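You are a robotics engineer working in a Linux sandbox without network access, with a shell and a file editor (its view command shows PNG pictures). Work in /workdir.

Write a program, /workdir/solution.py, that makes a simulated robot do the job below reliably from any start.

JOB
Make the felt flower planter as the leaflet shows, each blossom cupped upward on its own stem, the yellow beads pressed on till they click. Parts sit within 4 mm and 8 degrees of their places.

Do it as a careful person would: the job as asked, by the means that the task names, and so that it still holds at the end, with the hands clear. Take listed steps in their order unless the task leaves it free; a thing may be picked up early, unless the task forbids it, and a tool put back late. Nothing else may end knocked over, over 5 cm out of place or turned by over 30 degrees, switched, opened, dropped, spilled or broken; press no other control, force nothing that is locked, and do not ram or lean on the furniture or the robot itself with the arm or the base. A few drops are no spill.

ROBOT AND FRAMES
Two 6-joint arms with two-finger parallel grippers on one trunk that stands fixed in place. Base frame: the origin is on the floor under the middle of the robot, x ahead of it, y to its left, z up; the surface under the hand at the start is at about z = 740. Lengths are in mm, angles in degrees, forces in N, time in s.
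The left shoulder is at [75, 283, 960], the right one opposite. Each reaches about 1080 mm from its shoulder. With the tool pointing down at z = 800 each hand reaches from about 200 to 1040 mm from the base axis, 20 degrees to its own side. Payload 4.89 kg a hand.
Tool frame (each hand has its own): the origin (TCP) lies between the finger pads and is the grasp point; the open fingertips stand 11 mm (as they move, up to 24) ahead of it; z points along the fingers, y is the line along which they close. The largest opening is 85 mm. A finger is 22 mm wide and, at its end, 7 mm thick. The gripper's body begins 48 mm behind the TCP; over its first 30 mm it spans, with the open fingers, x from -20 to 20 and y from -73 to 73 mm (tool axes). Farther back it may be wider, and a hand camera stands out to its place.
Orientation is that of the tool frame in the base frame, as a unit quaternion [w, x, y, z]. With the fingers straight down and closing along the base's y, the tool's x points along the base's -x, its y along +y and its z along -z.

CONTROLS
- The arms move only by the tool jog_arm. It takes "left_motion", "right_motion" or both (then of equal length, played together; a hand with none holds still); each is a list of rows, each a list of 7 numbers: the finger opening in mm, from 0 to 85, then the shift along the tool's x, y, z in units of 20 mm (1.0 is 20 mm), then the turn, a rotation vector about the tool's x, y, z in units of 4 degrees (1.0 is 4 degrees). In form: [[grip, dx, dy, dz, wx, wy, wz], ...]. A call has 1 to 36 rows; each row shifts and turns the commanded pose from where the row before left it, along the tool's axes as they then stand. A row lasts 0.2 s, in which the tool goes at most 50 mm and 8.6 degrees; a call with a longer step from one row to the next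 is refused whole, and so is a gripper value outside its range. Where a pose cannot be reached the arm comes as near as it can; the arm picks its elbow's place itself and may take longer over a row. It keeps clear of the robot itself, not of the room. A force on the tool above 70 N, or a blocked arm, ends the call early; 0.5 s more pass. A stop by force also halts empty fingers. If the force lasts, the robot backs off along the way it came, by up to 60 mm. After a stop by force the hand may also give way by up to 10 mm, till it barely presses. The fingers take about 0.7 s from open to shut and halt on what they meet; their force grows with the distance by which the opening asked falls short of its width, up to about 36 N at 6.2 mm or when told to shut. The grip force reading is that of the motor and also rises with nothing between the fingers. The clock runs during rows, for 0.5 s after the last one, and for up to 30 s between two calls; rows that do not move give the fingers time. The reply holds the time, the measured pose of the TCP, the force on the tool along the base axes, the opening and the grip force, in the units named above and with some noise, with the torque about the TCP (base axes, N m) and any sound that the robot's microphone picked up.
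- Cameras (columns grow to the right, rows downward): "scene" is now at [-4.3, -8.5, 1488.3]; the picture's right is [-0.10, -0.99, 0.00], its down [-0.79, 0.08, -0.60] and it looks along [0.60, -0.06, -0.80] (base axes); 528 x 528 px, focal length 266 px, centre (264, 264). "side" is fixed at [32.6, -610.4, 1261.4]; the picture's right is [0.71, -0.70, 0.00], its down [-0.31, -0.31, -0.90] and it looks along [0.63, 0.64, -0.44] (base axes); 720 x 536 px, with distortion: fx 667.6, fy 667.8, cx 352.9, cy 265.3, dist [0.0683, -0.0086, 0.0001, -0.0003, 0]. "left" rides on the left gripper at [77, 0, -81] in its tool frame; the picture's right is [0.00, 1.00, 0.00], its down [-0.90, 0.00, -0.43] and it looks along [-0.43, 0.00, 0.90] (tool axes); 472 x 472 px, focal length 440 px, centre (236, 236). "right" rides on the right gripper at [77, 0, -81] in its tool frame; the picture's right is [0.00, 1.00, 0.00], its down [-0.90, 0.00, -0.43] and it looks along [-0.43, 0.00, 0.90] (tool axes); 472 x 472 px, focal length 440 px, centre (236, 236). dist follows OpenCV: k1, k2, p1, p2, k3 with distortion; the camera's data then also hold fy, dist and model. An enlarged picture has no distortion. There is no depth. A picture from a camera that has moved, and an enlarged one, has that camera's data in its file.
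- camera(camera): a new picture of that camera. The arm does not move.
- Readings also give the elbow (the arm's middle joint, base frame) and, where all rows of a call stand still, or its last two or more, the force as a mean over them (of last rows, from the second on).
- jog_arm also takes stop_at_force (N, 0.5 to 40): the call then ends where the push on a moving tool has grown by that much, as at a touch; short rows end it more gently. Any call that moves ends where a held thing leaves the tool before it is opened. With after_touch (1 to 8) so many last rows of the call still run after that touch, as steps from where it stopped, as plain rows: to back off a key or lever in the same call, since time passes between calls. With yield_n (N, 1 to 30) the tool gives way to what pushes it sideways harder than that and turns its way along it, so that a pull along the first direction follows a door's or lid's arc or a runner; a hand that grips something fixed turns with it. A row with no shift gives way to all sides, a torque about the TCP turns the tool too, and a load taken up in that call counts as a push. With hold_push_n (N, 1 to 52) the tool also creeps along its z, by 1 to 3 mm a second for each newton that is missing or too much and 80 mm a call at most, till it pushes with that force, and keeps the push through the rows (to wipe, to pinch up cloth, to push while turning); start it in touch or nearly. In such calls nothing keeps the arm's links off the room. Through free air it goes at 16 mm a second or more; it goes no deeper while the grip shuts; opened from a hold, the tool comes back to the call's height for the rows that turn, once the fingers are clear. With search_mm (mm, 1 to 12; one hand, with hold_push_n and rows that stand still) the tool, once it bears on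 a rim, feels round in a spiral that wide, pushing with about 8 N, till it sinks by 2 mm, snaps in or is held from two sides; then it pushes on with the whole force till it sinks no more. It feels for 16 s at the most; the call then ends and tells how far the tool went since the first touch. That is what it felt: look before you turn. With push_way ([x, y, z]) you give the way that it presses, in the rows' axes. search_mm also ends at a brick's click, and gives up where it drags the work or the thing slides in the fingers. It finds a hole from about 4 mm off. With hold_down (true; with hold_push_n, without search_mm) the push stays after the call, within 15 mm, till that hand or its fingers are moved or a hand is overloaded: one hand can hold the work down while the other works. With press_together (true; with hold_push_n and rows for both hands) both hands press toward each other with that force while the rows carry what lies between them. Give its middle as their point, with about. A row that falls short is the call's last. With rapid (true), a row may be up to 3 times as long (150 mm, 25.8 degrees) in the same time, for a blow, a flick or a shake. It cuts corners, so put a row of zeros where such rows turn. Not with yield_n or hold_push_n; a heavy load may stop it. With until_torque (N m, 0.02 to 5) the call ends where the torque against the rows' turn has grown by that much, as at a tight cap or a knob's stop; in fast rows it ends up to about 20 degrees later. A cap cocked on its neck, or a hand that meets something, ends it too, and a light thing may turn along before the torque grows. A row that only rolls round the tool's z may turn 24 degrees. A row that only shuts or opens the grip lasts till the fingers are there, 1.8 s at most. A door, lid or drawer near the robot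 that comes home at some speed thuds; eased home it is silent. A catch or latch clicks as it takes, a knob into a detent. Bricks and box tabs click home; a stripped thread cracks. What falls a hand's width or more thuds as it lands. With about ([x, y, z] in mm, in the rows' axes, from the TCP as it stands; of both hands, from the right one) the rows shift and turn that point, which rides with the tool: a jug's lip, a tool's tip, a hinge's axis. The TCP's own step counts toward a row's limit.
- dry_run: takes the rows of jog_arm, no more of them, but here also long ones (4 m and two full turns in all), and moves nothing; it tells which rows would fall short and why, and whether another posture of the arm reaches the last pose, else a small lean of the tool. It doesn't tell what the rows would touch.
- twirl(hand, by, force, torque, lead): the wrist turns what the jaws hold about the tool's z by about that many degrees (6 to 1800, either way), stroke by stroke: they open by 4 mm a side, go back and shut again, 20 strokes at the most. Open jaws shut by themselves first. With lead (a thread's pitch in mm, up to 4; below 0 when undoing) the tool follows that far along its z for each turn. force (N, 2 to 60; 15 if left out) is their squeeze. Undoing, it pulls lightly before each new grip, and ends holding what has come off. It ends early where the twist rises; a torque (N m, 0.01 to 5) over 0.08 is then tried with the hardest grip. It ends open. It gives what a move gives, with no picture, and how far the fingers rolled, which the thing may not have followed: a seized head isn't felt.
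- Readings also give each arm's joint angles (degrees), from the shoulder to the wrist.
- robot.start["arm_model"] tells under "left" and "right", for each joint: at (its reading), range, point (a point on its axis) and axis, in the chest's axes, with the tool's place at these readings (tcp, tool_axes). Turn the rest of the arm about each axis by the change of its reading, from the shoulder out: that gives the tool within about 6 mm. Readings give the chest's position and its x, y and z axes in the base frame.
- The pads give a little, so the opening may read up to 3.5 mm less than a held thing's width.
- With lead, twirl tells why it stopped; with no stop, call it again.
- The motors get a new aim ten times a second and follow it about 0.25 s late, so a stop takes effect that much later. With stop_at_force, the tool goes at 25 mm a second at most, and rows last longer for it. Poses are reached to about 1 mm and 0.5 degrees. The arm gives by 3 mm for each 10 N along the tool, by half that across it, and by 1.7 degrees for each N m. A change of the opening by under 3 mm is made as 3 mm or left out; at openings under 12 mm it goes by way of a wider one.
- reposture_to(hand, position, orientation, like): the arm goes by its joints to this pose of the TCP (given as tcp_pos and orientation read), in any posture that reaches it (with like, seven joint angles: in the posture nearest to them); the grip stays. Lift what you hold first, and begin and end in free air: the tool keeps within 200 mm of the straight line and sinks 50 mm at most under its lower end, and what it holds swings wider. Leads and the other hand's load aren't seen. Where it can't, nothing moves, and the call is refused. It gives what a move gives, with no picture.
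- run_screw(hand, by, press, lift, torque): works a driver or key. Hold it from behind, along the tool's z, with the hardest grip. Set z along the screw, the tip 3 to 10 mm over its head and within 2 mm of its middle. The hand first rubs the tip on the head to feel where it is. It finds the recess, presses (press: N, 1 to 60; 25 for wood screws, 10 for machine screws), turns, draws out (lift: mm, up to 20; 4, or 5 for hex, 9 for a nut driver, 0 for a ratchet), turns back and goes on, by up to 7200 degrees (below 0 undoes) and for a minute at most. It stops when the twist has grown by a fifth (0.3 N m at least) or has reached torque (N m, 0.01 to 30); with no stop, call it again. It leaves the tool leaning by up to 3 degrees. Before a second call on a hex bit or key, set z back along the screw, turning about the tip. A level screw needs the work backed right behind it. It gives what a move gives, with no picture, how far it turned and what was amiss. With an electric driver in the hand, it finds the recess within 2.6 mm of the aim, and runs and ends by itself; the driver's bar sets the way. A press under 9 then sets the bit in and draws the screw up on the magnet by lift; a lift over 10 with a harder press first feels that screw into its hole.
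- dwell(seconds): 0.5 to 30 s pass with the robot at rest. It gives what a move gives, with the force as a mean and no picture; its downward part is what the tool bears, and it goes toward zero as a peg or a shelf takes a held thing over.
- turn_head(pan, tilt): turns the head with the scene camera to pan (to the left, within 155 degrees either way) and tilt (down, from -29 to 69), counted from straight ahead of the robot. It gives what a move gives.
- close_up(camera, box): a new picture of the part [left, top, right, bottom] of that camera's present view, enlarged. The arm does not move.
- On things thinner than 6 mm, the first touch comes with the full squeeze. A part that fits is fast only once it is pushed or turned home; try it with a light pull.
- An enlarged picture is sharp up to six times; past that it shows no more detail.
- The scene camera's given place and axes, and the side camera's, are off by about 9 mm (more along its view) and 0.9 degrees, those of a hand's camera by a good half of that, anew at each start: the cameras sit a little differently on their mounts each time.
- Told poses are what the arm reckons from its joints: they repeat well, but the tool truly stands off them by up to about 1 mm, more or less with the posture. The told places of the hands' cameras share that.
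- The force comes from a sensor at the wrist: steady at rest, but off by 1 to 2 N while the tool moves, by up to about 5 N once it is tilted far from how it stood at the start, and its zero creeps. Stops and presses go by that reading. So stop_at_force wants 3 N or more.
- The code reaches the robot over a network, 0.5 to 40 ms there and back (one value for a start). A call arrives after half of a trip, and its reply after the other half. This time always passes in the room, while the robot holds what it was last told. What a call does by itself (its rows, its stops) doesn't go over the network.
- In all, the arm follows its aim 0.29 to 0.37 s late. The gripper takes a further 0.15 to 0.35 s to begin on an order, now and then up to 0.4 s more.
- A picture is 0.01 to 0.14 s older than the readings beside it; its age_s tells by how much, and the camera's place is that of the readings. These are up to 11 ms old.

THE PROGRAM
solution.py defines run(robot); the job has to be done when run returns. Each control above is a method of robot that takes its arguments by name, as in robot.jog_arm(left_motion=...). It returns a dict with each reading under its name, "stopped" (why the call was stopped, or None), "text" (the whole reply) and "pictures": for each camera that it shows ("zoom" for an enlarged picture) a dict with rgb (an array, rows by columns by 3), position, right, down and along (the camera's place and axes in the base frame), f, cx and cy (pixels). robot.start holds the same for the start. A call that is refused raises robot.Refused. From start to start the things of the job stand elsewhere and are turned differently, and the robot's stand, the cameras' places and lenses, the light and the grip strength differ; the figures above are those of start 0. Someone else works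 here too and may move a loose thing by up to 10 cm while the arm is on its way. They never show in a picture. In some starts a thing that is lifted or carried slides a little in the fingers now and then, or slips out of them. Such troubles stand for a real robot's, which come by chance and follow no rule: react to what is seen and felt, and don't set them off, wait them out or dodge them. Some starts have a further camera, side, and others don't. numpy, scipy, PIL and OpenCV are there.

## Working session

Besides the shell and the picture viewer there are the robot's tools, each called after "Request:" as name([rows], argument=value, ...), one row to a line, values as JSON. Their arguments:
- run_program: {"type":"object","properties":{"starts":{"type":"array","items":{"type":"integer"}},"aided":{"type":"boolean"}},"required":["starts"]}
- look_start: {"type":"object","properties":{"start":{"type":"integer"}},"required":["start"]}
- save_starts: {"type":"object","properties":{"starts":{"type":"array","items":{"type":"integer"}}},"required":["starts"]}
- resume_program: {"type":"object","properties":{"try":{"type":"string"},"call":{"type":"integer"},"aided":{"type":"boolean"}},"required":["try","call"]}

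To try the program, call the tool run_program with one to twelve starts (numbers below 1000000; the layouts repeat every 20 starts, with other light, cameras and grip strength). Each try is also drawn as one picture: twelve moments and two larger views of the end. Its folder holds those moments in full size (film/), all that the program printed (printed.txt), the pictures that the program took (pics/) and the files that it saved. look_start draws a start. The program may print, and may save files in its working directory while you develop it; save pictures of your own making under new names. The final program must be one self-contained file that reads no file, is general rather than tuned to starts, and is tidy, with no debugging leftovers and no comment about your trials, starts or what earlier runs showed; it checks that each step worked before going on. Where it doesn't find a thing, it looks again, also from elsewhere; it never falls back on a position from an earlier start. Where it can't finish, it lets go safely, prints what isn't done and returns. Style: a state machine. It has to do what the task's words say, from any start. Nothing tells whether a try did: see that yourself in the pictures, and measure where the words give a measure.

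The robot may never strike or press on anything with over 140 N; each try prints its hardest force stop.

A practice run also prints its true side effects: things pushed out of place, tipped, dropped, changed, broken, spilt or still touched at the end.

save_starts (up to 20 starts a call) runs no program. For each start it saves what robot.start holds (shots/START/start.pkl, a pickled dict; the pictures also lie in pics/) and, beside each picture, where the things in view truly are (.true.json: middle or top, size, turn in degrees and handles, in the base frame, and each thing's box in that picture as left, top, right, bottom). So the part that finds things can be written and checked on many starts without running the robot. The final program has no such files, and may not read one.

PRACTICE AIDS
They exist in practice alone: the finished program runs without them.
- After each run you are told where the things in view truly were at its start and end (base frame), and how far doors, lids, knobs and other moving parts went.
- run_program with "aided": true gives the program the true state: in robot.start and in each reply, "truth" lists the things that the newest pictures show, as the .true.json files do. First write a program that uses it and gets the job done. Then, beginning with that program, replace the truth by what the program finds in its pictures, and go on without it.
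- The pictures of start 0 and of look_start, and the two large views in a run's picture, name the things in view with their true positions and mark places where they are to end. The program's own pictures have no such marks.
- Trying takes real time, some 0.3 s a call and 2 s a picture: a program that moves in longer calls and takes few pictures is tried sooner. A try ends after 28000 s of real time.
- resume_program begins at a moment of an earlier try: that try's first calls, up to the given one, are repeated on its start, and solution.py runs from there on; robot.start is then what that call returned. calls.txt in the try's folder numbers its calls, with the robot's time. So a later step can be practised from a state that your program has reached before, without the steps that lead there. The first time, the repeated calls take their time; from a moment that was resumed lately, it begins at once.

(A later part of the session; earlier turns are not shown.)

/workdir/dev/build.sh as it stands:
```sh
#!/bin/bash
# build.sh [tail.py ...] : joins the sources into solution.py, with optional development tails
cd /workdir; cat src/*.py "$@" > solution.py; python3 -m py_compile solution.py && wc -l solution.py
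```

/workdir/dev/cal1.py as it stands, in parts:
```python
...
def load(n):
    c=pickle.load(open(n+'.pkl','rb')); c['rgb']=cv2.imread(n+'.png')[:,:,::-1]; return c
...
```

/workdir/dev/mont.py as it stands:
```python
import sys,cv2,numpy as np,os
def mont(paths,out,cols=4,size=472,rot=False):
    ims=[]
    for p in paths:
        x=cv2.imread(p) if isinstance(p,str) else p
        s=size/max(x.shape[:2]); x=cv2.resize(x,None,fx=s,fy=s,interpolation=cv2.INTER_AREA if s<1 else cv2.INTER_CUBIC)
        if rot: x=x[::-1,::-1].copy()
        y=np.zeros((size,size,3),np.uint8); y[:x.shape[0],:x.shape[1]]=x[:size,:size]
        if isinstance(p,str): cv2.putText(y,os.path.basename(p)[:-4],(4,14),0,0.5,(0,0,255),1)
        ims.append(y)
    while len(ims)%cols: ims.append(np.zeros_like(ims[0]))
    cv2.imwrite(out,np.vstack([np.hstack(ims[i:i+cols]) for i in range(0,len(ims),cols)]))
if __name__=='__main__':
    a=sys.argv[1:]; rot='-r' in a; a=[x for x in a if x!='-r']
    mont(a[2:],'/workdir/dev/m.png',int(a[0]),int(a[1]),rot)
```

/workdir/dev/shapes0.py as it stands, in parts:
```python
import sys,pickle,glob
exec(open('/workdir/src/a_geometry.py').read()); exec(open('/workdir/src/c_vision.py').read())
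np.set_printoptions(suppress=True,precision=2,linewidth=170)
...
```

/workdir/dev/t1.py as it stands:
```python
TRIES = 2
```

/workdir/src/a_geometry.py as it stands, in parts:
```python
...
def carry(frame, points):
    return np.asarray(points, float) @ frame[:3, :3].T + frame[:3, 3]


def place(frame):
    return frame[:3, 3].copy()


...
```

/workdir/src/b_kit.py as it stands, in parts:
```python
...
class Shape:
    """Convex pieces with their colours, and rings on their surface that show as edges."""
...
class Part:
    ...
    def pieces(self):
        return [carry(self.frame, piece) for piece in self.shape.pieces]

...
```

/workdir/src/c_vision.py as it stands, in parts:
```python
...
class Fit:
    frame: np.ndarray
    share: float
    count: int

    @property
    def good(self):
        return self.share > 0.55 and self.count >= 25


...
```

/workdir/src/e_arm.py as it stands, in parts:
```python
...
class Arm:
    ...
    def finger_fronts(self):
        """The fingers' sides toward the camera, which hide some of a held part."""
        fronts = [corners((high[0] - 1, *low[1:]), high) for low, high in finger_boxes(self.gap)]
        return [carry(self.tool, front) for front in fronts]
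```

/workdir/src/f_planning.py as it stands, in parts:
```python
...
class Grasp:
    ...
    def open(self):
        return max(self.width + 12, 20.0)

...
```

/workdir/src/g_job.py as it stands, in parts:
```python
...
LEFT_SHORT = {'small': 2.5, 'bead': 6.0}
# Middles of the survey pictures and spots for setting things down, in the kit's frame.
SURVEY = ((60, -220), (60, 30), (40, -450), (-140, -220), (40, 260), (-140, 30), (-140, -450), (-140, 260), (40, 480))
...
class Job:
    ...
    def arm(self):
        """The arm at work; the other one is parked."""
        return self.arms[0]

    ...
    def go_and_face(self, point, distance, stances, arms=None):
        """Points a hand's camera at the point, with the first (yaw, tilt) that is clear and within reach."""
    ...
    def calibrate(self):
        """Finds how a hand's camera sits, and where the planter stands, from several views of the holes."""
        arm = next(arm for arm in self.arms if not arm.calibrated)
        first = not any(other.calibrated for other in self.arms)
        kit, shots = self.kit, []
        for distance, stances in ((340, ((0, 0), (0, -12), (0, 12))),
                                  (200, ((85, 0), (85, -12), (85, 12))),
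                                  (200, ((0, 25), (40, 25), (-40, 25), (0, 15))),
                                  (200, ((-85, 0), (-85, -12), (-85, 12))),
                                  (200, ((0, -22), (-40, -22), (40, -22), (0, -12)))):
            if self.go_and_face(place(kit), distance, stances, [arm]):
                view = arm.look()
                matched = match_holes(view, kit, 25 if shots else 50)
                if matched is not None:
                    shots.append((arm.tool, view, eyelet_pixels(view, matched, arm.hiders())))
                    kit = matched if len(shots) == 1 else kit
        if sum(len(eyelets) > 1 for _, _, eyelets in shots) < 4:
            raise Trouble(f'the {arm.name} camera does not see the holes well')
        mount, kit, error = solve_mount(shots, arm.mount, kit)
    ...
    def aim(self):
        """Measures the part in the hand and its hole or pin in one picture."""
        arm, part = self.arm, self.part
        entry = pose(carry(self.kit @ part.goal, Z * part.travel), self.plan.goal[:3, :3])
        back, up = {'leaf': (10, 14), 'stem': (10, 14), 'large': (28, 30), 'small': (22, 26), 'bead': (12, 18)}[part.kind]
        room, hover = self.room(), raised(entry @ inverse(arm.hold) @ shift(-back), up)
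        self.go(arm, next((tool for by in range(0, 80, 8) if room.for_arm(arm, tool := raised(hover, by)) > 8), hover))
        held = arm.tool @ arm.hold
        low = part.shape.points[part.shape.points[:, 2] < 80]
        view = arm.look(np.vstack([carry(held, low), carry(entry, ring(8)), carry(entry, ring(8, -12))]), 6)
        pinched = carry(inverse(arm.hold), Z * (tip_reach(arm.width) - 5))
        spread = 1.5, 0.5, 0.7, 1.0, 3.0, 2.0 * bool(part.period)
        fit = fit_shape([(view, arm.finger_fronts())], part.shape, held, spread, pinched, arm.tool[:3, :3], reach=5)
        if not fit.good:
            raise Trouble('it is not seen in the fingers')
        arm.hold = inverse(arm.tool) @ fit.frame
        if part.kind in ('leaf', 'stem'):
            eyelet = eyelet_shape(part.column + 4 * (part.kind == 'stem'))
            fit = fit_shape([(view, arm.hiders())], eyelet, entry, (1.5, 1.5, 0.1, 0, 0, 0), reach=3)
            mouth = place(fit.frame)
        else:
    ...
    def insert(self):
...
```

Request:
run_program(starts=[0])

```text
start 0: the program ran to its end; ended at 66 s after 38 calls; force stops 0; side effects: planter leaf1 is still touched; picture: runs/009_start0/film.png
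truly, at the start (base frame, mm): short stem middle [690.0, 260.0, 802.0], turned -90.0 degrees; felt leaf middle [690.0, 40.0, 786.0], turned -90.0 degrees; large purple blossom middle [520.0, 241.0, 764.0], turned -90.0 degrees; small white blossom middle [590.0, -329.0, 764.0], turned -90.0 degrees; long stem middle [690.0, 212.0, 819.0], turned -90.0 degrees; felt leaf middle [690.0, -20.0, 786.0], turned -90.0 degrees; large pink blossom middle [608.0, 241.0, 764.0], turned -90.0 degrees; small purple blossom middle [515.0, -251.0, 764.0], turned -90.0 degrees; short stem middle [690.0, 116.0, 802.0], turned -90.0 degrees; felt leaf middle [690.0, -80.0, 786.0], turned -90.0 degrees; large blue blossom middle [520.0, 153.0, 764.0], turned -90.0 degrees; small pink blossom middle [590.0, -251.0, 764.0], turned -90.0 degrees; long stem middle [690.0, 164.0, 819.0], turned -90.0 degrees; felt leaf middle [690.0, -140.0, 786.0], turned -90.0 degrees; large white blossom middle [608.0, 153.0, 764.0], turned -90.0 degrees; small blue blossom middle [515.0, -329.0, 764.0], turned -90.0 degrees
truly, at the end (base frame, mm): short stem middle [690.0, 260.0, 802.0], turned -90.0 degrees; felt leaf middle [447.0, 480.0, 980.0], turned -180.0 degrees; large purple blossom middle [520.0, 241.0, 764.0], turned -90.0 degrees; small white blossom middle [590.0, -329.0, 764.0], turned -90.0 degrees; long stem middle [690.0, 212.0, 819.0], turned -90.0 degrees; felt leaf middle [690.0, -20.0, 786.0], turned -90.0 degrees; large pink blossom middle [608.0, 241.0, 764.0], turned -90.0 degrees; small purple blossom middle [515.0, -251.0, 764.0], turned -90.0 degrees; short stem middle [690.0, 116.0, 802.0], turned -90.0 degrees; felt leaf middle [690.0, -80.0, 786.0], turned -90.0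 degrees; large blue blossom middle [520.0, 153.0, 764.0], turned -90.0 degrees; small pink blossom middle [590.0, -251.0, 764.0], turned -90.0 degrees; long stem middle [690.0, 164.0, 819.0], turned -90.0 degrees; felt leaf middle [690.0, -140.0, 786.0], turned -90.0 degrees; large white blossom middle [608.0, 153.0, 764.0], turned -90.0 degrees; small blue blossom middle [515.0, -329.0, 764.0], turned -90.0 degrees
leaf of flower 1: it is not seen in the fingers
leaf of flower 1: it is not seen in the fingers
leaf of flower 1: it is not seen in the fingers
Not done: leaf of flower 1, leaf of flower 2, leaf of flower 3, leaf of flower 4, short stem of flower 1, short stem of flower 3, long stem of flower 2, long stem of flower 4, large purple blossom of flower 1, large blue blossom of flower 3, large pink blossom of flower 2, large white blossom of flower 4, small white blossom of flower 1, small pink blossom of flower 3, small purple blossom of flower 2, small blue blossom of flower 4, bead of flower 1, bead of flower 3, bead of flower 2, bead of flower 4
```

```bash
cd /workdir; cat runs/009_start0/log.txt | cut -c1-220; ls runs/009_start0; python3 dev/mont.py 2 472 runs/009_start0/01[1-4]*.jpg
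```

```text
    0.0 FIND_KIT  cpu 1
    2.5       r 8  [ 449.6 -480.1  999.7] yaw -0.0 tilt 0.3 open 85.1 gf 0.0 F [0.0, -0.3, -0.2] 
    4.8       l 8  [449.4 479.5 999.4] yaw 0.0 tilt 0.3 open 85.1 gf 0.1 F [-0.1, 0.1, -0.4] 
    4.8 CALIBRATE  cpu 2
    9.6       r 12  [ 484.7  -61.5 1006.9] yaw 0.0 tilt 0.1 open 85.1 gf 0.1 F [0.5, -0.5, -0.6] 
   13.1       r 12  [554.6 -58.8 882.3] yaw 85.1 tilt 0.2 open 85.1 gf 0.2 F [0.1, -0.4, -0.3] 
   17.3       r 15  [589.  -49.4 876.7] yaw 0.1 tilt 25.1 open 85.1 gf 0.0 F [0.1, -1.4, 0.4] 
   21.2       r 15  [554.7 -39.9 881.4] yaw -85.1 tilt 0.0 open 85.1 gf 0.2 F [0.3, 0.1, -1.1] 
   25.3       r 15  [510.3 -48.7 871.5] yaw 0.1 tilt 22.0 open 85.1 gf 0.1 F [-0.1, 1.4, -1.2] 
   25.3    mount [ 0.24 -0.62  8.5 ] [-0.15 -0.21  0.79] kit [555.19 -49.93 783.69] -0.4640221711641741 rms 0.09346774941831136 [0, 5, 4, 5, 4]
   25.3 CALIBRATE  cpu 4
   29.1       r 13  [ 449.7 -479.7  999.8] yaw -0.0 tilt 0.3 open 85.1 gf 0.0 F [-0.5, 0.2, -0.8] 
   32.8       l 15  [ 486.5  -49.7 1008.1] yaw 0.0 tilt 0.0 open 85.1 gf 0.1 F [-0.4, 0.1, -0.5] 
   36.4       l 12  [561.  -57.5 881.7] yaw 85.1 tilt 0.0 open 85.1 gf 0.2 F [-0.3, -0.2, 0.1] 
   40.4       l 15  [595.3 -50.2 876.4] yaw 0.1 tilt 25.0 open 85.1 gf 0.0 F [-2.2, -0.1, 0.6] 
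   44.5       l 15  [560.8 -41.1 882.3] yaw -85.1 tilt 0.2 open 85.1 gf 0.1 F [-0.6, -0.3, -0.5] 
   48.6       l 15  [516.5 -50.3 872.2] yaw 0.0 tilt 22.0 open 85.1 gf 0.1 F [0.0, -0.3, -0.8] 
   48.6    mount [-1.63 -3.6   1.29] [ 0.29  0.2  -0.08] kit [555.16 -50.   784.13] -0.1539295727156175 rms 0.08936194976447351 [0, 5, 4, 5, 5]
   48.6 CHOOSE  cpu 7
   48.6 LOCATE leaf of flower 1 cpu 7
   52.9       l 15  [690.81  39.03 860.25] yaw 89.4 tilt 0.3 open 19.6 gf 0.1 F [-0.7, 0.0, -0.2] 
   52.9    fit 011_locate share 0.75 n 160 d [-0.38  0.01  0.03] rot [-0.2   0.08 -0.01] at [690.59  39.12 794.21]
   52.9 PICK leaf of flower 1 cpu 7
   56.0       l 12 {'stop_at_force': 4.0} [690.31  38.83 805.55] yaw 89.3 tilt 0.3 open 19.6 gf 0.1 F [-0.4, 0.4, 0.3] 
   57.4       l 1  [690.41  38.83 805.55] yaw 89.9 tilt 0.3 open 2.4 gf 30.0 F [-0.5, 0.0, 0.3] 
   58.6       l 3  [690.21  38.93 829.15] yaw 89.9 tilt 0.3 open 2.4 gf 29.8 F [-0.7, -0.1, -0.3] 
   58.6 AIM leaf of flower 1 cpu 7
   60.7       l 7  [533.65  65.38 850.45] yaw 89.9 tilt 0.3 open 2.4 gf 30.4 F [0.2, 0.1, -0.8] 
   60.7    fit 012_aim share 0.37 n 90 d [-0.85  0.35 -0.14] rot [-0.02 -1.52  0.32] at [533.07  66.46 832.26]
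   60.7    !!! Trouble('it is not seen in the fingers')
   60.7 RECOVER leaf of flower 1 cpu 7
   60.7 AIM leaf of flower 1 cpu 7
   61.8       l 2  [534.05  65.38 850.45] yaw 89.9 tilt 0.3 open 2.4 gf 30.1 F [-0.4, 0.0, -0.5] 
   61.8    fit 013_aim share 0.33 n 89 d [-0.93  0.33 -0.13] rot [ 0.08 -1.61  0.81] at [533.49  66.55 832.26]
   61.8    !!! Trouble('it is not seen in the fingers')
   61.8 RECOVER leaf of flower 1 cpu 7
   61.8 AIM leaf of flower 1 cpu 7
   63.0       l 2  [534.15  65.48 851.75] yaw 89.9 tilt 0.1 open 2.4 gf 30.0 F [-0.3, 0.0, -0.3] 
   63.0    fit 014_aim share 0.36 n 91 d [-1.02  0.21 -0.17] rot [ 0.13 -1.86 -0.27] at [533.77  66.73 833.6 ]
   63.0    !!! Trouble('it is not seen in the fingers')
   63.0 RECOVER leaf of flower 1 cpu 7
   63.0 FINISH leaf of flower 1 cpu 7
   66.4       l 13  [449.79 480.14 999.35] yaw -0.1 tilt 0.2 open 2.4 gf 30.4 F [-0.5, -0.5, -0.1] 
001_calibrate_view.pkl
001_calibrate_view.png
002_calibrate_view.pkl
002_calibrate_view.png
003_calibrate_view.pkl
003_calibrate_view.png
004_calibrate_view.pkl
004_calibrate_view.png
005_calibrate_view.pkl
005_calibrate_view.png
006_calibrate_view.pkl
006_calibrate_view.png
007_calibrate_view.pkl
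007_calibrate_view.png
008_calibrate_view.pkl
008_calibrate_view.png
009_calibrate_view.pkl
009_calibrate_view.png
010_calibrate_view.pkl
010_calibrate_view.png
011_locate.jpg
011_locate.pkl
012_aim.jpg
012_aim.pkl
013_aim.jpg
013_aim.pkl
014_aim.jpg
014_aim.pkl
calls.txt
film
film.png
log.txt
pics
printed.txt
solution.py
```

View /workdir/dev/m.png

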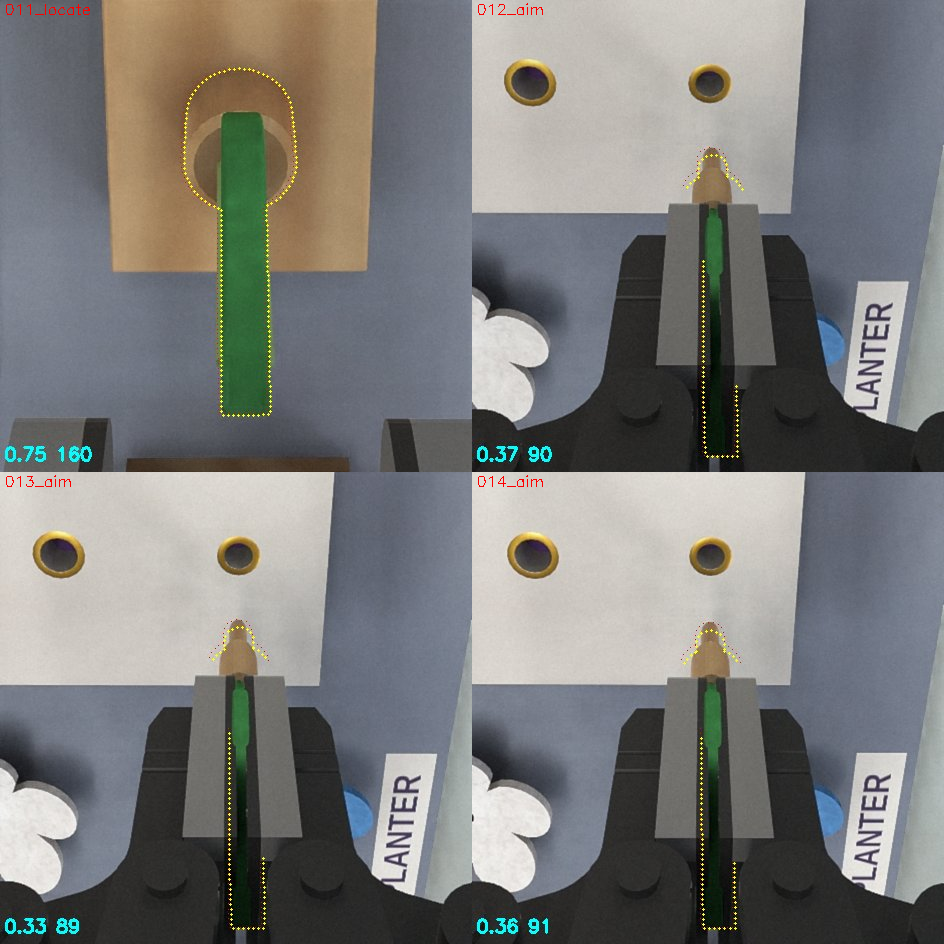

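```bash
cd /workdir; python3 - <<'E'
import cv2,pickle,numpy as np,sys
sys.path.insert(0,'dev'); from mont import mont
def raw(f): return cv2.imdecode(pickle.load(open(f,'rb'))['views'][0][0]['rgb'],1)[:,:,::-1].copy()
a=raw('runs/009_start0/011_locate.pkl')[40:280,120:360]; b=raw('runs/009_start0/012_aim.pkl')[120:260,170:310]
mont([a,b,'runs/008_start0/a_1grip.png','runs/008_start0/a_3hold.png','runs/008_start0/a_6after.png','runs/008_start0/a_5after.png'],'dev/m.png',3,500)
E
```

```text
(no output)
```

View /workdir/dev/m.png

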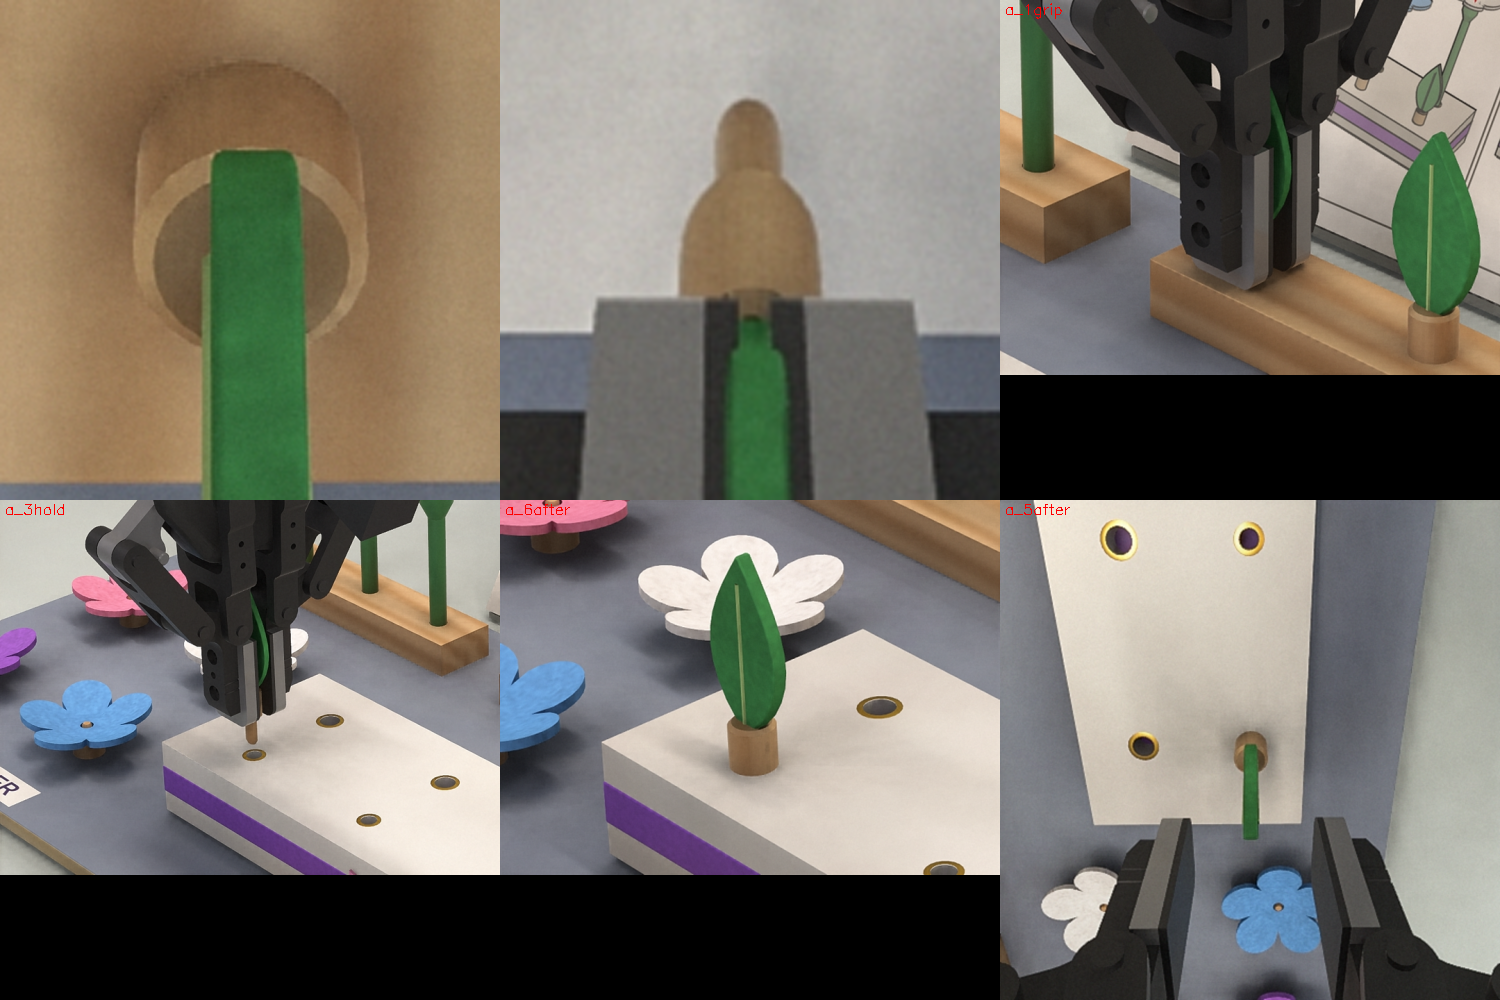

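```bash
cd /workdir
python3 - <<'E'
p='src/b_kit.py'; s=open(p).read()
s=s.replace('''    @property
    def goal(self):''','''    def held_shape(self, opening):
        """What shows of the part in the fingers. A leaf hides its blade there and is squashed thinner."""
        if self.kind != 'leaf':
            return self.shape
        squash = np.clip(opening / 3.6, 0.6, 1.0), 1, 1
        return Shape([piece * squash for piece in self.shape.pieces[1:]], self.shape.colours[1:])

    @property
    def goal(self):''')
open(p,'w').write(s)
p='src/g_job.py'; s=open(p).read()
s=s.replace('''        for distance, stances in ((340, ((0, 0), (0, -12), (0, 12))),
                                  (200, ((85, 0), (85, -12), (85, 12))),
                                  (200, ((0, 25), (40, 25), (-40, 25), (0, 15))),
                                  (200, ((-85, 0), (-85, -12), (-85, 12))),
                                  (200, ((0, -22), (-40, -22), (40, -22), (0, -12)))):
            if self.go_and_face(place(kit), distance, stances, [arm]):''','''        for y, distance, stances in CALIBRATION_VIEWS:
            if self.go_and_face(carry(kit, Y * y), distance, stances, [arm]):''')
s=s.replace('''# Middles of the survey''','''# Where along the planter the camera is aimed, from how far, and the (yaw, tilt) to choose from.
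CALIBRATION_VIEWS = ((0, 300, ((0, 0), (0, -12), (0, 12))),
                     (-50, 190, ((85, 0), (85, -12), (85, 12), (85, 24))),
                     (-70, 190, ((0, 25), (40, 25), (-40, 25), (0, 12), (0, 0))),
                     (70, 190, ((0, -22), (-40, -22), (40, -22), (0, -12))),
                     (50, 190, ((-85, 0), (-85, -12), (-85, 12), (-85, 24))))
# Middles of the survey''')
s=s.replace('''        low = part.shape.points[part.shape.points[:, 2] < 80]
''','''        shape = part.held_shape(arm.opening)
        low = shape.points[shape.points[:, 2] < 80]
''').replace("arm.finger_fronts())], part.shape, held","arm.finger_fronts())], shape, held")
open(p,'w').write(s)
p='src/c_vision.py'; s=open(p).read()
s=s.replace("self.count >= 25","self.count >= 18")
open(p,'w').write(s)
E
dev/build.sh dev/dbg.py dev/t1.py
```

```text
1515 solution.py
```

Request:
run_program(starts=[0])

```text
start 0: the program ran to its end; ended at 441 s after 273 calls; force stops 0; side effects: none; picture: runs/010_start0/film.png
truly, at the start (base frame, mm): short stem middle [690.0, 260.0, 802.0], turned -90.0 degrees; felt leaf middle [690.0, 40.0, 786.0], turned -90.0 degrees; large purple blossom middle [520.0, 241.0, 764.0], turned -90.0 degrees; small white blossom middle [590.0, -329.0, 764.0], turned -90.0 degrees; long stem middle [690.0, 212.0, 819.0], turned -90.0 degrees; felt leaf middle [690.0, -20.0, 786.0], turned -90.0 degrees; large pink blossom middle [608.0, 241.0, 764.0], turned -90.0 degrees; small purple blossom middle [515.0, -251.0, 764.0], turned -90.0 degrees; short stem middle [690.0, 116.0, 802.0], turned -90.0 degrees; felt leaf middle [690.0, -80.0, 786.0], turned -90.0 degrees; large blue blossom middle [520.0, 153.0, 764.0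], turned -90.0 degrees; small pink blossom middle [590.0, -251.0, 764.0], turned -90.0 degrees; long stem middle [690.0, 164.0, 819.0], turned -90.0 degrees; felt leaf middle [690.0, -140.0, 786.0], turned -90.0 degrees; large white blossom middle [608.0, 153.0, 764.0], turned -90.0 degrees; small blue blossom middle [515.0, -329.0, 764.0], turned -90.0 degrees
truly, at the end (base frame, mm): short stem middle [573.0, 56.0, 816.0], turned -90.0 degrees; felt leaf middle [533.0, 55.0, 804.0], turned -90.0 degrees; large purple blossom middle [574.0, 55.0, 858.0], turned -90.0 degrees; small white blossom middle [574.0, 55.0, 861.0], turned -91.0 degrees; long stem middle [573.0, -15.0, 833.0], turned -90.0 degrees; felt leaf middle [533.0, -15.0, 804.0], turned -90.0 degrees; large pink blossom middle [573.0, -17.0, 893.0], turned -90.0 degrees; small purple blossom middle [573.0, -16.0, 896.0], turned -91.0 degrees; short stem middle [573.0, -85.0, 816.0], turned -90.0 degrees; felt leaf middle [533.0, -85.0, 804.0], turned -90.0 degrees; large blue blossom middle [573.0, -87.0, 858.0], turned -90.0 degrees; small pink blossom middle [573.0, -86.0, 861.0], turned -90.0 degrees; long stem middle [573.0, -155.0, 833.0], turned -90.0 degrees; felt leaf middle [533.0, -155.0, 804.0], turned -90.0 degrees; large white blossom middle [573.0, -157.0, 893.0], turned -90.0 degrees; small blue blossom middle [573.0, -157.0, 896.0], turned -90.0 degrees
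bead of flower 1: the right arm fell short of its aim
bead of flower 1: the right arm fell short of its aim
bead of flower 1: neither hand can get at it
Not done: bead of flower 1, bead of flower 3, bead of flower 2, bead of flower 4
```

```bash
cd /workdir; grep -v '^ *[0-9.]* *[rl] [0-9]' runs/010_start0/log.txt | grep -E 'fit|mount|!!!' | cut -c1-150 | sed 's/  */ /g'; echo; tail -42 runs/010_start0/log.txt | cut -c1-250| sed 's/  */ /g'
```

```text
 23.6 mount [-0.79 -1.41 9.1 ] [-0.27 0.04 0.36] kit [554.94 -49.99 783.05] -0.007447744570369754 rms 0.1510797275406401 [6, 6, 4, 4, 6]
 45.3 mount [-1.87 -4.01 1.79] [ 0.19 0.24 -0.21] kit [555.14 -50.14 783.53] -0.0005046457845640785 rms 0.07116721149530437 [3, 6, 4, 4, 6]
 47.5 fit 011_locate share 0.61 n 160 d [-0.33 -0.15 -0. ] rot [ 0.1 -0. -0.05] at [689.62 39.77 793.55]
 55.2 fit 012_aim share 0.75 n 50 d [-0.39 -0.16 0.11] rot [ 0.19 0.68 -0.2 ] at [532.89 45.08 809.94]
 55.2 fit 013_aim share 0.76 n 59 d [-0.01 -0.14 -0.01] rot [0. 0. 0.] at [532.95 54.87 783.04]
 61.9 fit 014_verify share 0.97 n 164 d [ 0.18 0.07 -0.59] rot [ 0.18 -0.02 0.5 ] at [533.12 54.95 810.96]
 64.3 fit 015_locate share 0.63 n 160 d [-0.16 0.06 -0.01] rot [ 0.11 -0.1 -0.02] at [689.71 -20.03 793.54]
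 72.3 fit 016_aim share 0.76 n 51 d [-0.46 -0.05 0.11] rot [ 0.17 0.7 -0.11] at [532.38 -24.64 809.64]
 72.3 fit 017_aim share 0.74 n 59 d [-0.09 -0.1 -0.01] rot [0. 0. 0.] at [532.86 -15.08 783.04]
 79.3 fit 018_verify share 0.97 n 163 d [ 0.05 -0.14 -0.75] rot [ 0.23 -0.02 -0.06] at [532.98 -15.3 810.8 ]
 81.7 fit 019_locate share 0.61 n 162 d [-0.19 -0.11 0.01] rot [ 0.1 -0.02 -0.07] at [689.73 -80.19 793.56]
 89.6 fit 020_aim share 0.75 n 53 d [-0.4 -0.05 0.12] rot [ 0.14 0.52 -0.39] at [532.76 -95.66 809.84]
 89.6 fit 021_aim share 0.74 n 59 d [ 0.04 -0.38 -0.01] rot [0. 0. 0.] at [532.98 -85.37 783.04]
 96.2 fit 022_verify share 0.97 n 163 d [-0.45 -0.34 -0.43] rot [ 0.17 -0.03 -0.43] at [532.46 -85.44 811.12]
 98.7 fit 023_locate share 0.60 n 160 d [-0.3 -0.18 0.02] rot [ 0.04 -0.05 0.11] at [ 689.59 -140.21 793.57]
 106.5 fit 024_aim share 0.77 n 51 d [-0.09 -0.01 0.18] rot [ 0.17 0.56 -0.13] at [ 533.06 -164.87 809.39]
 106.5 fit 025_aim share 0.75 n 59 d [-0.15 -0.52 -0.01] rot [0. 0. 0.] at [ 532.78 -155.51 783.04]
 113.2 fit 026_verify share 0.98 n 163 d [-0.22 -0.27 -0.03] rot [ 0.01 -0.13 -0.39] at [ 532.61 -155.27 811.52]
 118.3 fit 029_search share 0.82 n 100 d [-0.81 0.08 -0.02] rot [0. 0. 0.] at [ 468.56 -252.09 756.53]
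 120.3 fit 031_search share 0.79 n 100 d [-0.69 0.1 -0.01] rot [0. 0. 0.] at [ 631.07 -204.04 756.54]
 121.7 fit 033_search share 0.76 n 106 d [-1.17 0.01 -0.02] rot [0. 0. 0.] at [ 699.02 -263.06 756.53]
 129.1 fit 035_search share 0.85 n 100 d [-0.67 -0.03 -0.02] rot [0. 0. 0.] at [ 708.51 -312.11 756.53]
 131.7 fit 036_locate share 0.82 n 102 d [-0.02 -0.03 -0.06] rot [0. 0. 0.] at [ 631.05 -204.07 756.47]
 150.6 fit 037_locate share 0.76 n 213 d [ 1.61 -1.51 0.14] rot [-0.84 -0.91 -0. ] at [690.63 259.37 809.68]
 159.7 fit 038_aim share 0.81 n 235 d [-1.66 -0.02 1.8 ] rot [ 0.38 0.84 -0. ] at [580.89 47.05 846.89]
 159.7 fit 039_aim share 0.73 n 72 d [-0.04 -0.29 -0.01] rot [0. 0. 0.] at [572.91 54.71 783.04]
 169.2 fit 040_verify share 0.84 n 214 d [ 0.06 -0.38 0.87] rot [-0.07 -0.05 1.11] at [572.96 54.71 826.42]
 172.0 fit 041_locate share 0.82 n 212 d [ 1.35 -1.96 0.19] rot [-0.89 -0.93 0. ] at [690.33 114.97 809.73]
 179.6 fit 042_aim share 0.78 n 234 d [-0.98 -0.64 1.71] rot [-0.05 0.77 -0. ] at [580.14 -92.47 848.02]
 179.6 fit 043_aim share 0.81 n 73 d [ 0.41 -0.11 -0.02] rot [0. 0. 0.] at [573.35 -85.1 783.04]
 186.8 fit 044_verify share 0.85 n 211 d [ 0.16 -0.12 0.59] rot [0.18 0.1 1.37] at [573.21 -85.3 826.14]
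 190.1 fit 045_locate share 0.79 n 267 d [ 1.55 -1.85 0.18] rot [-0.7 -0.72 0. ] at [690.54 211.09 827.22]
 199.7 fit 046_aim share 0.83 n 163 d [-0.42 -0.29 0.01] rot [ 0.09 0.58 -0. ] at [579.92 -23.09 867.01]
 199.7 fit 047_aim share 0.78 n 73 d [ 0.03 0.06 -0.01] rot [0. 0. 0.] at [572.97 -14.93 783.04]
 208.5 fit 048_verify share 0.87 n 269 d [ 0.03 -0.03 0.55] rot [-0.05 -0.08 0.47] at [572.86 -14.95 843.6 ]
 211.5 fit 049_locate share 0.83 n 269 d [ 1.97 -2.29 0.14] rot [-0.77 -0.87 0. ] at [690.76 162.75 827.17]
 220.0 fit 050_aim share 0.99 n 164 d [ 0.57 -0.21 -0.04] rot [-0.26 0.28 -0. ] at [ 579.87 -161.86 866.71]
 220.0 fit 051_aim share 0.81 n 73 d [-0.07 -0.19 -0.01] rot [0. 0. 0.] at [ 572.86 -155.18 783.04]
 227.0 fit 052_verify share 0.92 n 268 d [-0.21 -0.33 0.39] rot [-0.01 0.02 0.38] at [ 572.74 -155.3 843.44]
 231.3 fit 053_locate share 0.95 n 448 d [-0.03 1.27 -0.08] rot [ 0.07 -0.02 -0.01] at [519.95 242.78 763.91]
 240.8 fit 054_aim share 0.93 n 411 d [-0.1 -0.2 0.15] rot [-0.06 -0.07 0.05] at [595.12 37.43 903.57]
 240.8 fit 055_aim share 0.84 n 129 d [ 0.01 -0.06 -0.02] rot [0.14 0.15 0. ] at [573.18 54.74 845.53]
 248.3 fit 056_verify share 0.95 n 448 d [ 0.52 -0.47 0.82] rot [ 0.08 -0.19 0.05] at [573.46 54.53 857.81]
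 250.3 fit 057_locate share 0.95 n 449 d [-0.04 1.28 0.03] rot [-0.01 -0.08 -0.01] at [519.93 154.79 764.02]
 260.5 fit 058_aim share 0.92 n 409 d [-0.23 -0.26 0.17] rot [ 0.84 -0.44 -0.15] at [ 595.35 -102.3 902.97]
 260.5 fit 059_aim share 0.76 n 126 d [-0. -0.06 -0.04] rot [ 0.35 0.14 -0. ] at [573.14 -85.55 845.51]
 268.2 fit 060_verify share 0.95 n 449 d [ 0.09 -0.49 0.91] rot [ 0.11 -0.19 0.15] at [573.01 -85.49 857.9 ]
 272.5 fit 061_locate share 0.94 n 450 d [-0.09 1.5 0.21] rot [ 0. -0.17 0.05] at [607.89 243.01 764.2 ]
 281.6 fit 062_aim share 0.91 n 414 d [ 0.01 -0.18 0.31] rot [-0.38 -0.06 -0.21] at [594.77 -32.36 937.28]
 281.6 fit 063_aim share 0.80 n 126 d [ 0.02 -0.01 -0.01] rot [ 0.1 0.01 -0. ] at [572.99 -15.2 880.54]
 292.2 fit 064_verify share 0.95 n 448 d [-0.54 -0.39 0.88] rot [-0.01 -0.13 -0.28] at [572.39 -15.38 892.87]
 295.5 fit 065_locate share 0.94 n 448 d [-0.38 1.37 0.13] rot [-0.08 -0.12 0.13] at [607.59 154.88 764.12]
 305.1 fit 066_aim share 0.89 n 411 d [-0.05 -0.1 -0.01] rot [0.8 0.02 0.13] at [ 581.25 -182.21 936.9 ]
 305.1 fit 067_aim share 0.83 n 127 d [-0.02 -0.02 -0.02] rot [ 0.22 -0.01 0. ] at [ 572.89 -155.47 880.52]
 312.2 fit 068_verify share 0.93 n 447 d [-0.09 -0.33 0.99] rot [ 0.06 -0.11 -0.05] at [ 572.83 -155.33 892.98]
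 319.6 fit 069_locate share 0.93 n 315 d [ 0.08 1.59 -0.96] rot [ 0.39 -0.11 0.03] at [ 589.99 -327.4 764.46]
 329.7 fit 070_aim share 0.84 n 302 d [-0.29 -0.12 -1.11] rot [ 1.11 -0.22 -0.17] at [580.77 34.05 909.44]
 329.7 fit 071_aim share 0.90 n 46 d [ 0.02 0. -0.01] rot [ 0.04 0.05 -0. ] at [573.06 54.94 861.59]
 336.5 fit 072_verify share 0.78 n 308 d [ 0.65 -0.33 -1.17] rot [ 2.49 1.32 -0.32] at [573.75 54.4 860.34]
 342.6 fit 073_locate share 0.94 n 315 d [ 0.14 0.1 -0.82] rot [-0.16 0.08 0.11] at [ 590.06 -250.89 764.59]
 352.6 fit 074_aim share 0.87 n 301 d [-0.49 -0.17 1.2 ] rot [ 0.14 -0.2 -0.16] at [580.27 -63.3 906.68]
 352.6 fit 075_aim share 0.94 n 45 d [ 0.01 -0.01 -0.01] rot [0.26 0.13 0. ] at [573.17 -85.44 861.59]
 359.1 fit 076_verify share 0.94 n 313 d [ 0.27 -1.08 -0.2 ] rot [-0.3 -0.32 -0.25] at [573.17 -86.04 861.32]
 362.2 fit 077_locate share 0.93 n 313 d [-0.31 0.79 -1.22] rot [-0.26 0.46 0.06] at [ 514.61 -250.19 764.2 ]
 372.0 fit 078_aim share 0.88 n 301 d [-0.38 -0.1 0.85] rot [-0.27 -0.09 -0.13] at [591.26 -2.01 934.04]
 372.0 fit 079_aim share 0.88 n 46 d [-0. -0.01 -0.01] rot [ 0.13 -0.06 -0. ] at [572.81 -15.31 896.59]
 380.5 fit 080_verify share 0.94 n 314 d [-0.55 0.22 -0.57] rot [ 0.87 0.16 -0.88] at [572.41 -14.87 895.94]
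 384.3 fit 081_locate share 0.93 n 312 d [-0.35 0.59 -1.1 ] rot [-0.31 0.34 -0.08] at [ 514.56 -328.39 764.31]
 393.2 fit 082_aim share 0.87 n 291 d [-0.45 -0.09 1.03] rot [-0.08 -0.1 0.02] at [ 590.67 -141.09 934.18]
 393.2 fit 083_aim share 0.94 n 46 d [-0.02 -0.03 -0. ] rot [ 0.21 -0.07 -0. ] at [ 572.74 -155.5 896.6 ]
 400.2 fit 084_verify share 0.95 n 312 d [-0.37 -0.64 -0.69] rot [0.01 0.29 0.07] at [ 572.58 -155.63 895.83]
 403.8 fit 085_locate share 0.78 n 102 d [ 0.06 -0.69 -0.07] rot [0. 0. 0.] at [ 468.63 -252.78 756.46]
 413.8 fit 086_aim share 0.74 n 105 d [-1.18 -0.08 1.67] rot [-0.13 -7.84 0. ] at [582.32 64.59 891.38]
 413.8 fit 087_aim share 0.95 n 44 d [ 0.04 -0. -0.01] rot [ 0.21 -0.08 -0. ] at [572.86 54.64 863.14]
 419.3 fit 088_press share 0.90 n 100 d [-0.27 -0.84 -3.14] rot [ 1.23 -1.46 0. ] at [572.88 54.17 868.28]
 432.6 !!! Trouble('the right arm fell short of its aim')
 436.0 !!! Trouble('the right arm fell short of its aim')
 437.2 !!! Trouble('neither hand can get at it')

 400.2 fit 084_verify share 0.95 n 312 d [-0.37 -0.64 -0.69] rot [0.01 0.29 0.07] at [ 572.58 -155.63 895.83]
 400.2 CHOOSE small blue blossom of flower 4 cpu 26
 400.2 LOCATE bead of flower 1 cpu 26
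 403.8 r 10 [ 469.2 -252.8 832.8] yaw 45.2 tilt 0.2 open 27.5 gf 0.1 F [0.7, -0.8, -0.1] 
 403.8 fit 085_locate share 0.78 n 102 d [ 0.06 -0.69 -0.07] rot [0. 0. 0.] at [ 468.63 -252.78 756.46]
 403.8 PICK bead of flower 1 cpu 27
 407.2 r 13 {'stop_at_force': 4.0} [ 468.9 -252.8 777.1] yaw 45.2 tilt 0.2 open 27.5 gf 0.0 F [0.4, 0.5, -0.3] 
 408.6 r 1 [ 468.9 -252.8 777.2] yaw 45.2 tilt 0.2 open 14.7 gf 19.2 F [0.1, 0.5, -0.4] 
 409.6 r 2 [ 468.6 -252.8 796.7] yaw 45.2 tilt 0.2 open 14.7 gf 19.6 F [-0.4, -0.4, -1.3] 
 409.6 AIM bead of flower 1 cpu 27
 413.8 r 17 [581.4 63.8 913.8] yaw 45.2 tilt 0.0 open 14.7 gf 19.8 F [0.6, 0.1, 0.0] 
 413.8 fit 086_aim share 0.74 n 105 d [-1.18 -0.08 1.67] rot [-0.13 -7.84 0. ] at [582.32 64.59 891.38]
 413.8 fit 087_aim share 0.95 n 44 d [ 0.04 -0. -0.01] rot [ 0.21 -0.08 -0. ] at [572.86 54.64 863.14]
 413.8 INSERT bead of flower 1 cpu 28
 415.4 r 4 [574.4 56.3 900.7] yaw 45.2 tilt 7.7 open 14.7 gf 19.3 F [0.6, -1.1, -0.5] 
 416.9 r 4 {'stop_at_force': 4.0} [574.3 56.4 893.8] yaw 45.2 tilt 7.7 open 14.7 gf 19.5 F [0.5, -1.7, -0.2] 
 418.1 r 1 [574.3 56.4 893.7] yaw 45.2 tilt 7.7 open 22.0 gf 0.0 F [0.4, -1.4, 0.0] 
 419.3 r 3 [574.7 55.9 949.1] yaw 45.3 tilt 7.6 open 22.0 gf 0.1 F [0.3, -1.6, -0.9] 
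 419.3 PRESS bead of flower 1 cpu 28
 419.3 fit 088_press share 0.90 n 100 d [-0.27 -0.84 -3.14] rot [ 1.23 -1.46 0. ] at [572.88 54.17 868.28]
 420.8 r 1 [574.7 55.8 948.9] yaw 45.3 tilt 7.7 open 0.0 gf 27.9 F [0.4, -1.6, -0.9] 
 421.8 r 2 [572.9 53.6 904.4] yaw 45.2 tilt 0.2 open 0.0 gf 27.4 F [0.7, 0.2, -0.3] 
 423.5 r 8 {'stop_at_force': 4.0} [573.4 54. 899.1] yaw 45.2 tilt 0.2 open 0.0 gf 25.7 F [0.7, 0.5, 1.4] ["stopped in row 6 (right hand): the force on the tool changed by as much as was asked; the commanded pose now lies on the row's line, a
 425.1 r 5 {'hold_push_n': 15} [573.7 54.7 898.3] yaw 45.2 tilt 0.4 open 0.0 gf 26.2 F [1.2, 0.5, 13.6] 
 426.7 r 5 {'hold_push_n': 25} [574.7 55.1 897.4] yaw 45.2 tilt 0.7 open 0.0 gf 25.2 F [0.2, -0.5, 25.2] ['heard: snap']
 428.4 r 5 {'hold_push_n': 35} [575.8 55.2 896.9] yaw 45.2 tilt 0.9 open 0.0 gf 25.7 F [1.6, -0.3, 35.7] 
 430.0 r 5 {'hold_push_n': 45} [576.2 55.8 896.6] yaw 45.2 tilt 1.2 open 0.0 gf 26.2 F [1.6, -0.2, 45.1] 
 431.6 r 5 {'hold_push_n': 52} [576.8 56.5 896.5] yaw 45.2 tilt 1.4 open 0.0 gf 25.8 F [1.2, 0.4, 50.4] 
 432.6 r 2 [570.2 52.4 897. ] yaw 45.2 tilt 1.1 open 0.0 gf 26.3 F [1.8, -0.5, 17.9] 
 432.6 !!! Trouble('the right arm fell short of its aim')
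 432.6 RECOVER bead of flower 1 cpu 28
 434.8 r 1 [569.9 52.2 898.1] yaw 45.2 tilt 1.1 open 22.0 gf 0.0 F [0.9, -0.1, -0.3] 
 436.0 r 3 [569.6 52. 917.9] yaw 45.2 tilt 1.7 open 22.0 gf 0.1 F [0.6, -1.0, -0.6] 
 436.0 !!! Trouble('the right arm fell short of its aim')
 436.0 RECOVER bead of flower 1 cpu 28
 437.2 r 3 [569.4 51.7 948.4] yaw 45.2 tilt 1.7 open 22.0 gf 0.0 F [0.3, -0.4, -1.7] 
 437.2 CHOOSE bead of flower 1 cpu 28
 437.2 LOCATE bead of flower 1 cpu 28
 437.2 !!! Trouble('neither hand can get at it')
 437.2 RECOVER bead of flower 1 cpu 28
 437.2 FINISH bead of flower 1 cpu 28
 441.1 r 15 [ 449.5 -479.8 1000.2] yaw -0.2 tilt 0.1 open 22.0 gf 0.0 F [0.4, -0.2, -0.4] 
```

```bash
cd /workdir; r=runs/010_start0; python3 dev/mont.py 3 472 $r/037*.jpg $r/038*.jpg $r/046*.jpg $r/085*.jpg $r/086*.jpg $r/088*.jpg $r/072*.jpg $r/070*.jpg $r/055*.jpg; grep -A12 -E 'INSERT (leaf of flower 1|long stem of flower 2|large pink|small purple)' $r/log.txt | grep -E 'INSERT| [rl] [0-9]' | cut -c1-170 | sed 's/  */ /g' | head -40
```

```text
 55.2 INSERT leaf of flower 1 cpu 7
 56.8 l 4 [533.32 55.76 840.62] yaw -89.8 tilt 0.5 open 2.4 gf 30.3 F [-0.5, -0.1, 0.0] 
 59.5 l 10 {'stop_at_force': 4.0} [533.62 55.56 822.92] yaw -89.8 tilt 0.6 open 2.4 gf 29.8 F [0.3, -0.2, 1.9] 
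 60.7 l 1 [533.62 55.66 821.92] yaw -89.8 tilt 0.6 open 16.1 gf 0.1 F [-0.3, 0.1, 0.0] 
 61.9 l 3 [533.42 56.06 877.32] yaw -89.8 tilt 0.6 open 16.1 gf 0.0 F [0.1, 0.5, -0.7] 
 64.3 l 8 [689.31 -20.46 860.22] yaw -90.3 tilt 0.5 open 20.0 gf 0.1 F [0.2, -0.1, -0.3] 
 67.6 l 13 {'stop_at_force': 4.0} [689.51 -20.46 804.62] yaw -89.8 tilt 0.2 open 20.0 gf 0.0 F [-0.7, -0.2, -0.6] 
 199.7 INSERT long stem of flower 2 cpu 15
 201.3 l 4 [572.71 -15.65 913.52] yaw -45.2 tilt 0.8 open 15.6 gf 18.6 F [-0.7, -0.4, -0.8] 
 202.3 l 2 [572.71 -14.75 913.72] yaw -45.2 tilt 0.8 open 15.6 gf 18.7 F [-0.7, -0.9, -0.8] 
 205.5 l 13 {'stop_at_force': 4.0} [573.01 -14.85 890.62] yaw -45.2 tilt 0.8 open 15.6 gf 18.8 F [-0.6, 0.4, 0.8] 
 207.3 l 1 [572.91 -14.75 890.22] yaw -45.2 tilt 0.8 open 23.5 gf 0.1 F [-0.2, -0.4, -0.3] 
 208.5 l 3 [573.41 -14.55 945.22] yaw -45.2 tilt 0.8 open 23.5 gf 0.1 F [-1.0, -0.6, -1.0] 
 211.5 l 7 [690.13 164.24 931.52] yaw -45.2 tilt 0.1 open 28.4 gf 0.1 F [-1.0, -0.2, -0.8] 
 281.6 INSERT large pink blossom of flower 2 cpu 20
 283.8 l 6 [574.51 -13.65 928.22] yaw -36.4 tilt 0.5 open 54.3 gf 20.9 F [-1.1, -1.0, -0.2] 
 284.9 l 2 [575.71 -14.95 928.22] yaw -36.4 tilt 0.5 open 54.3 gf 20.9 F [-0.8, -0.9, -0.6] 
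 285.9 l 2 [575.61 -13.85 928.42] yaw -36.4 tilt 0.5 open 54.3 gf 20.7 F [-0.9, -0.1, -0.2] 
 286.9 l 2 [574.61 -13.85 928.42] yaw -36.4 tilt 0.5 open 54.3 gf 20.7 F [-1.0, -0.3, -0.3] 
 289.8 l 10 {'stop_at_force': 4.0} [574.81 -14.55 910.72] yaw -36.4 tilt 0.5 open 54.3 gf 20.5 F [-0.3, -0.5, 0.7] ["stopped in row 10 (left hand): the force on th
 291.0 l 1 [574.81 -14.55 910.72] yaw -36.4 tilt 0.5 open 62.5 gf 0.1 F [-0.2, -0.7, -0.5] 
 292.2 l 3 [574.81 -14.65 965.62] yaw -36.4 tilt 0.5 open 62.5 gf 0.1 F [-0.3, -1.1, -1.2] 
 295.5 l 11 [605.83 153.35 835.32] yaw -71.9 tilt 0.2 open 67.1 gf 0.2 F [-0.7, -0.6, -0.3] 
 372.0 INSERT small purple blossom of flower 2 cpu 25
 374.1 r 6 [572.5 -14.6 934.6] yaw 35.6 tilt 0.6 open 36.3 gf 20.8 F [0.3, -0.3, 0.0] 
 375.1 r 2 [571.3 -14.6 934.7] yaw 35.6 tilt 0.6 open 36.3 gf 20.9 F [0.7, 0.1, 0.0] 
 376.1 r 2 [572.4 -14.5 934.5] yaw 35.6 tilt 0.6 open 36.3 gf 20.5 F [0.7, 0.0, 0.1] 
 378.1 r 7 {'stop_at_force': 4.0} [572.3 -14.4 921.4] yaw 35.6 tilt 0.6 open 36.3 gf 20.4 F [0.3, -0.6, 0.1] 
 379.3 r 1 [572.3 -14.4 921.5] yaw 35.6 tilt 0.6 open 43.6 gf 0.0 F [0.0, -0.6, 0.2] 
 380.5 r 3 [572.3 -14.2 976.8] yaw 35.6 tilt 0.6 open 43.6 gf 0.0 F [1.0, 0.1, -1.0] 
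 384.3 r 14 [ 514.6 -328.1 841.5] yaw 35.7 tilt 0.3 open 48.8 gf 0.1 F [1.1, -0.8, -0.4] 
```

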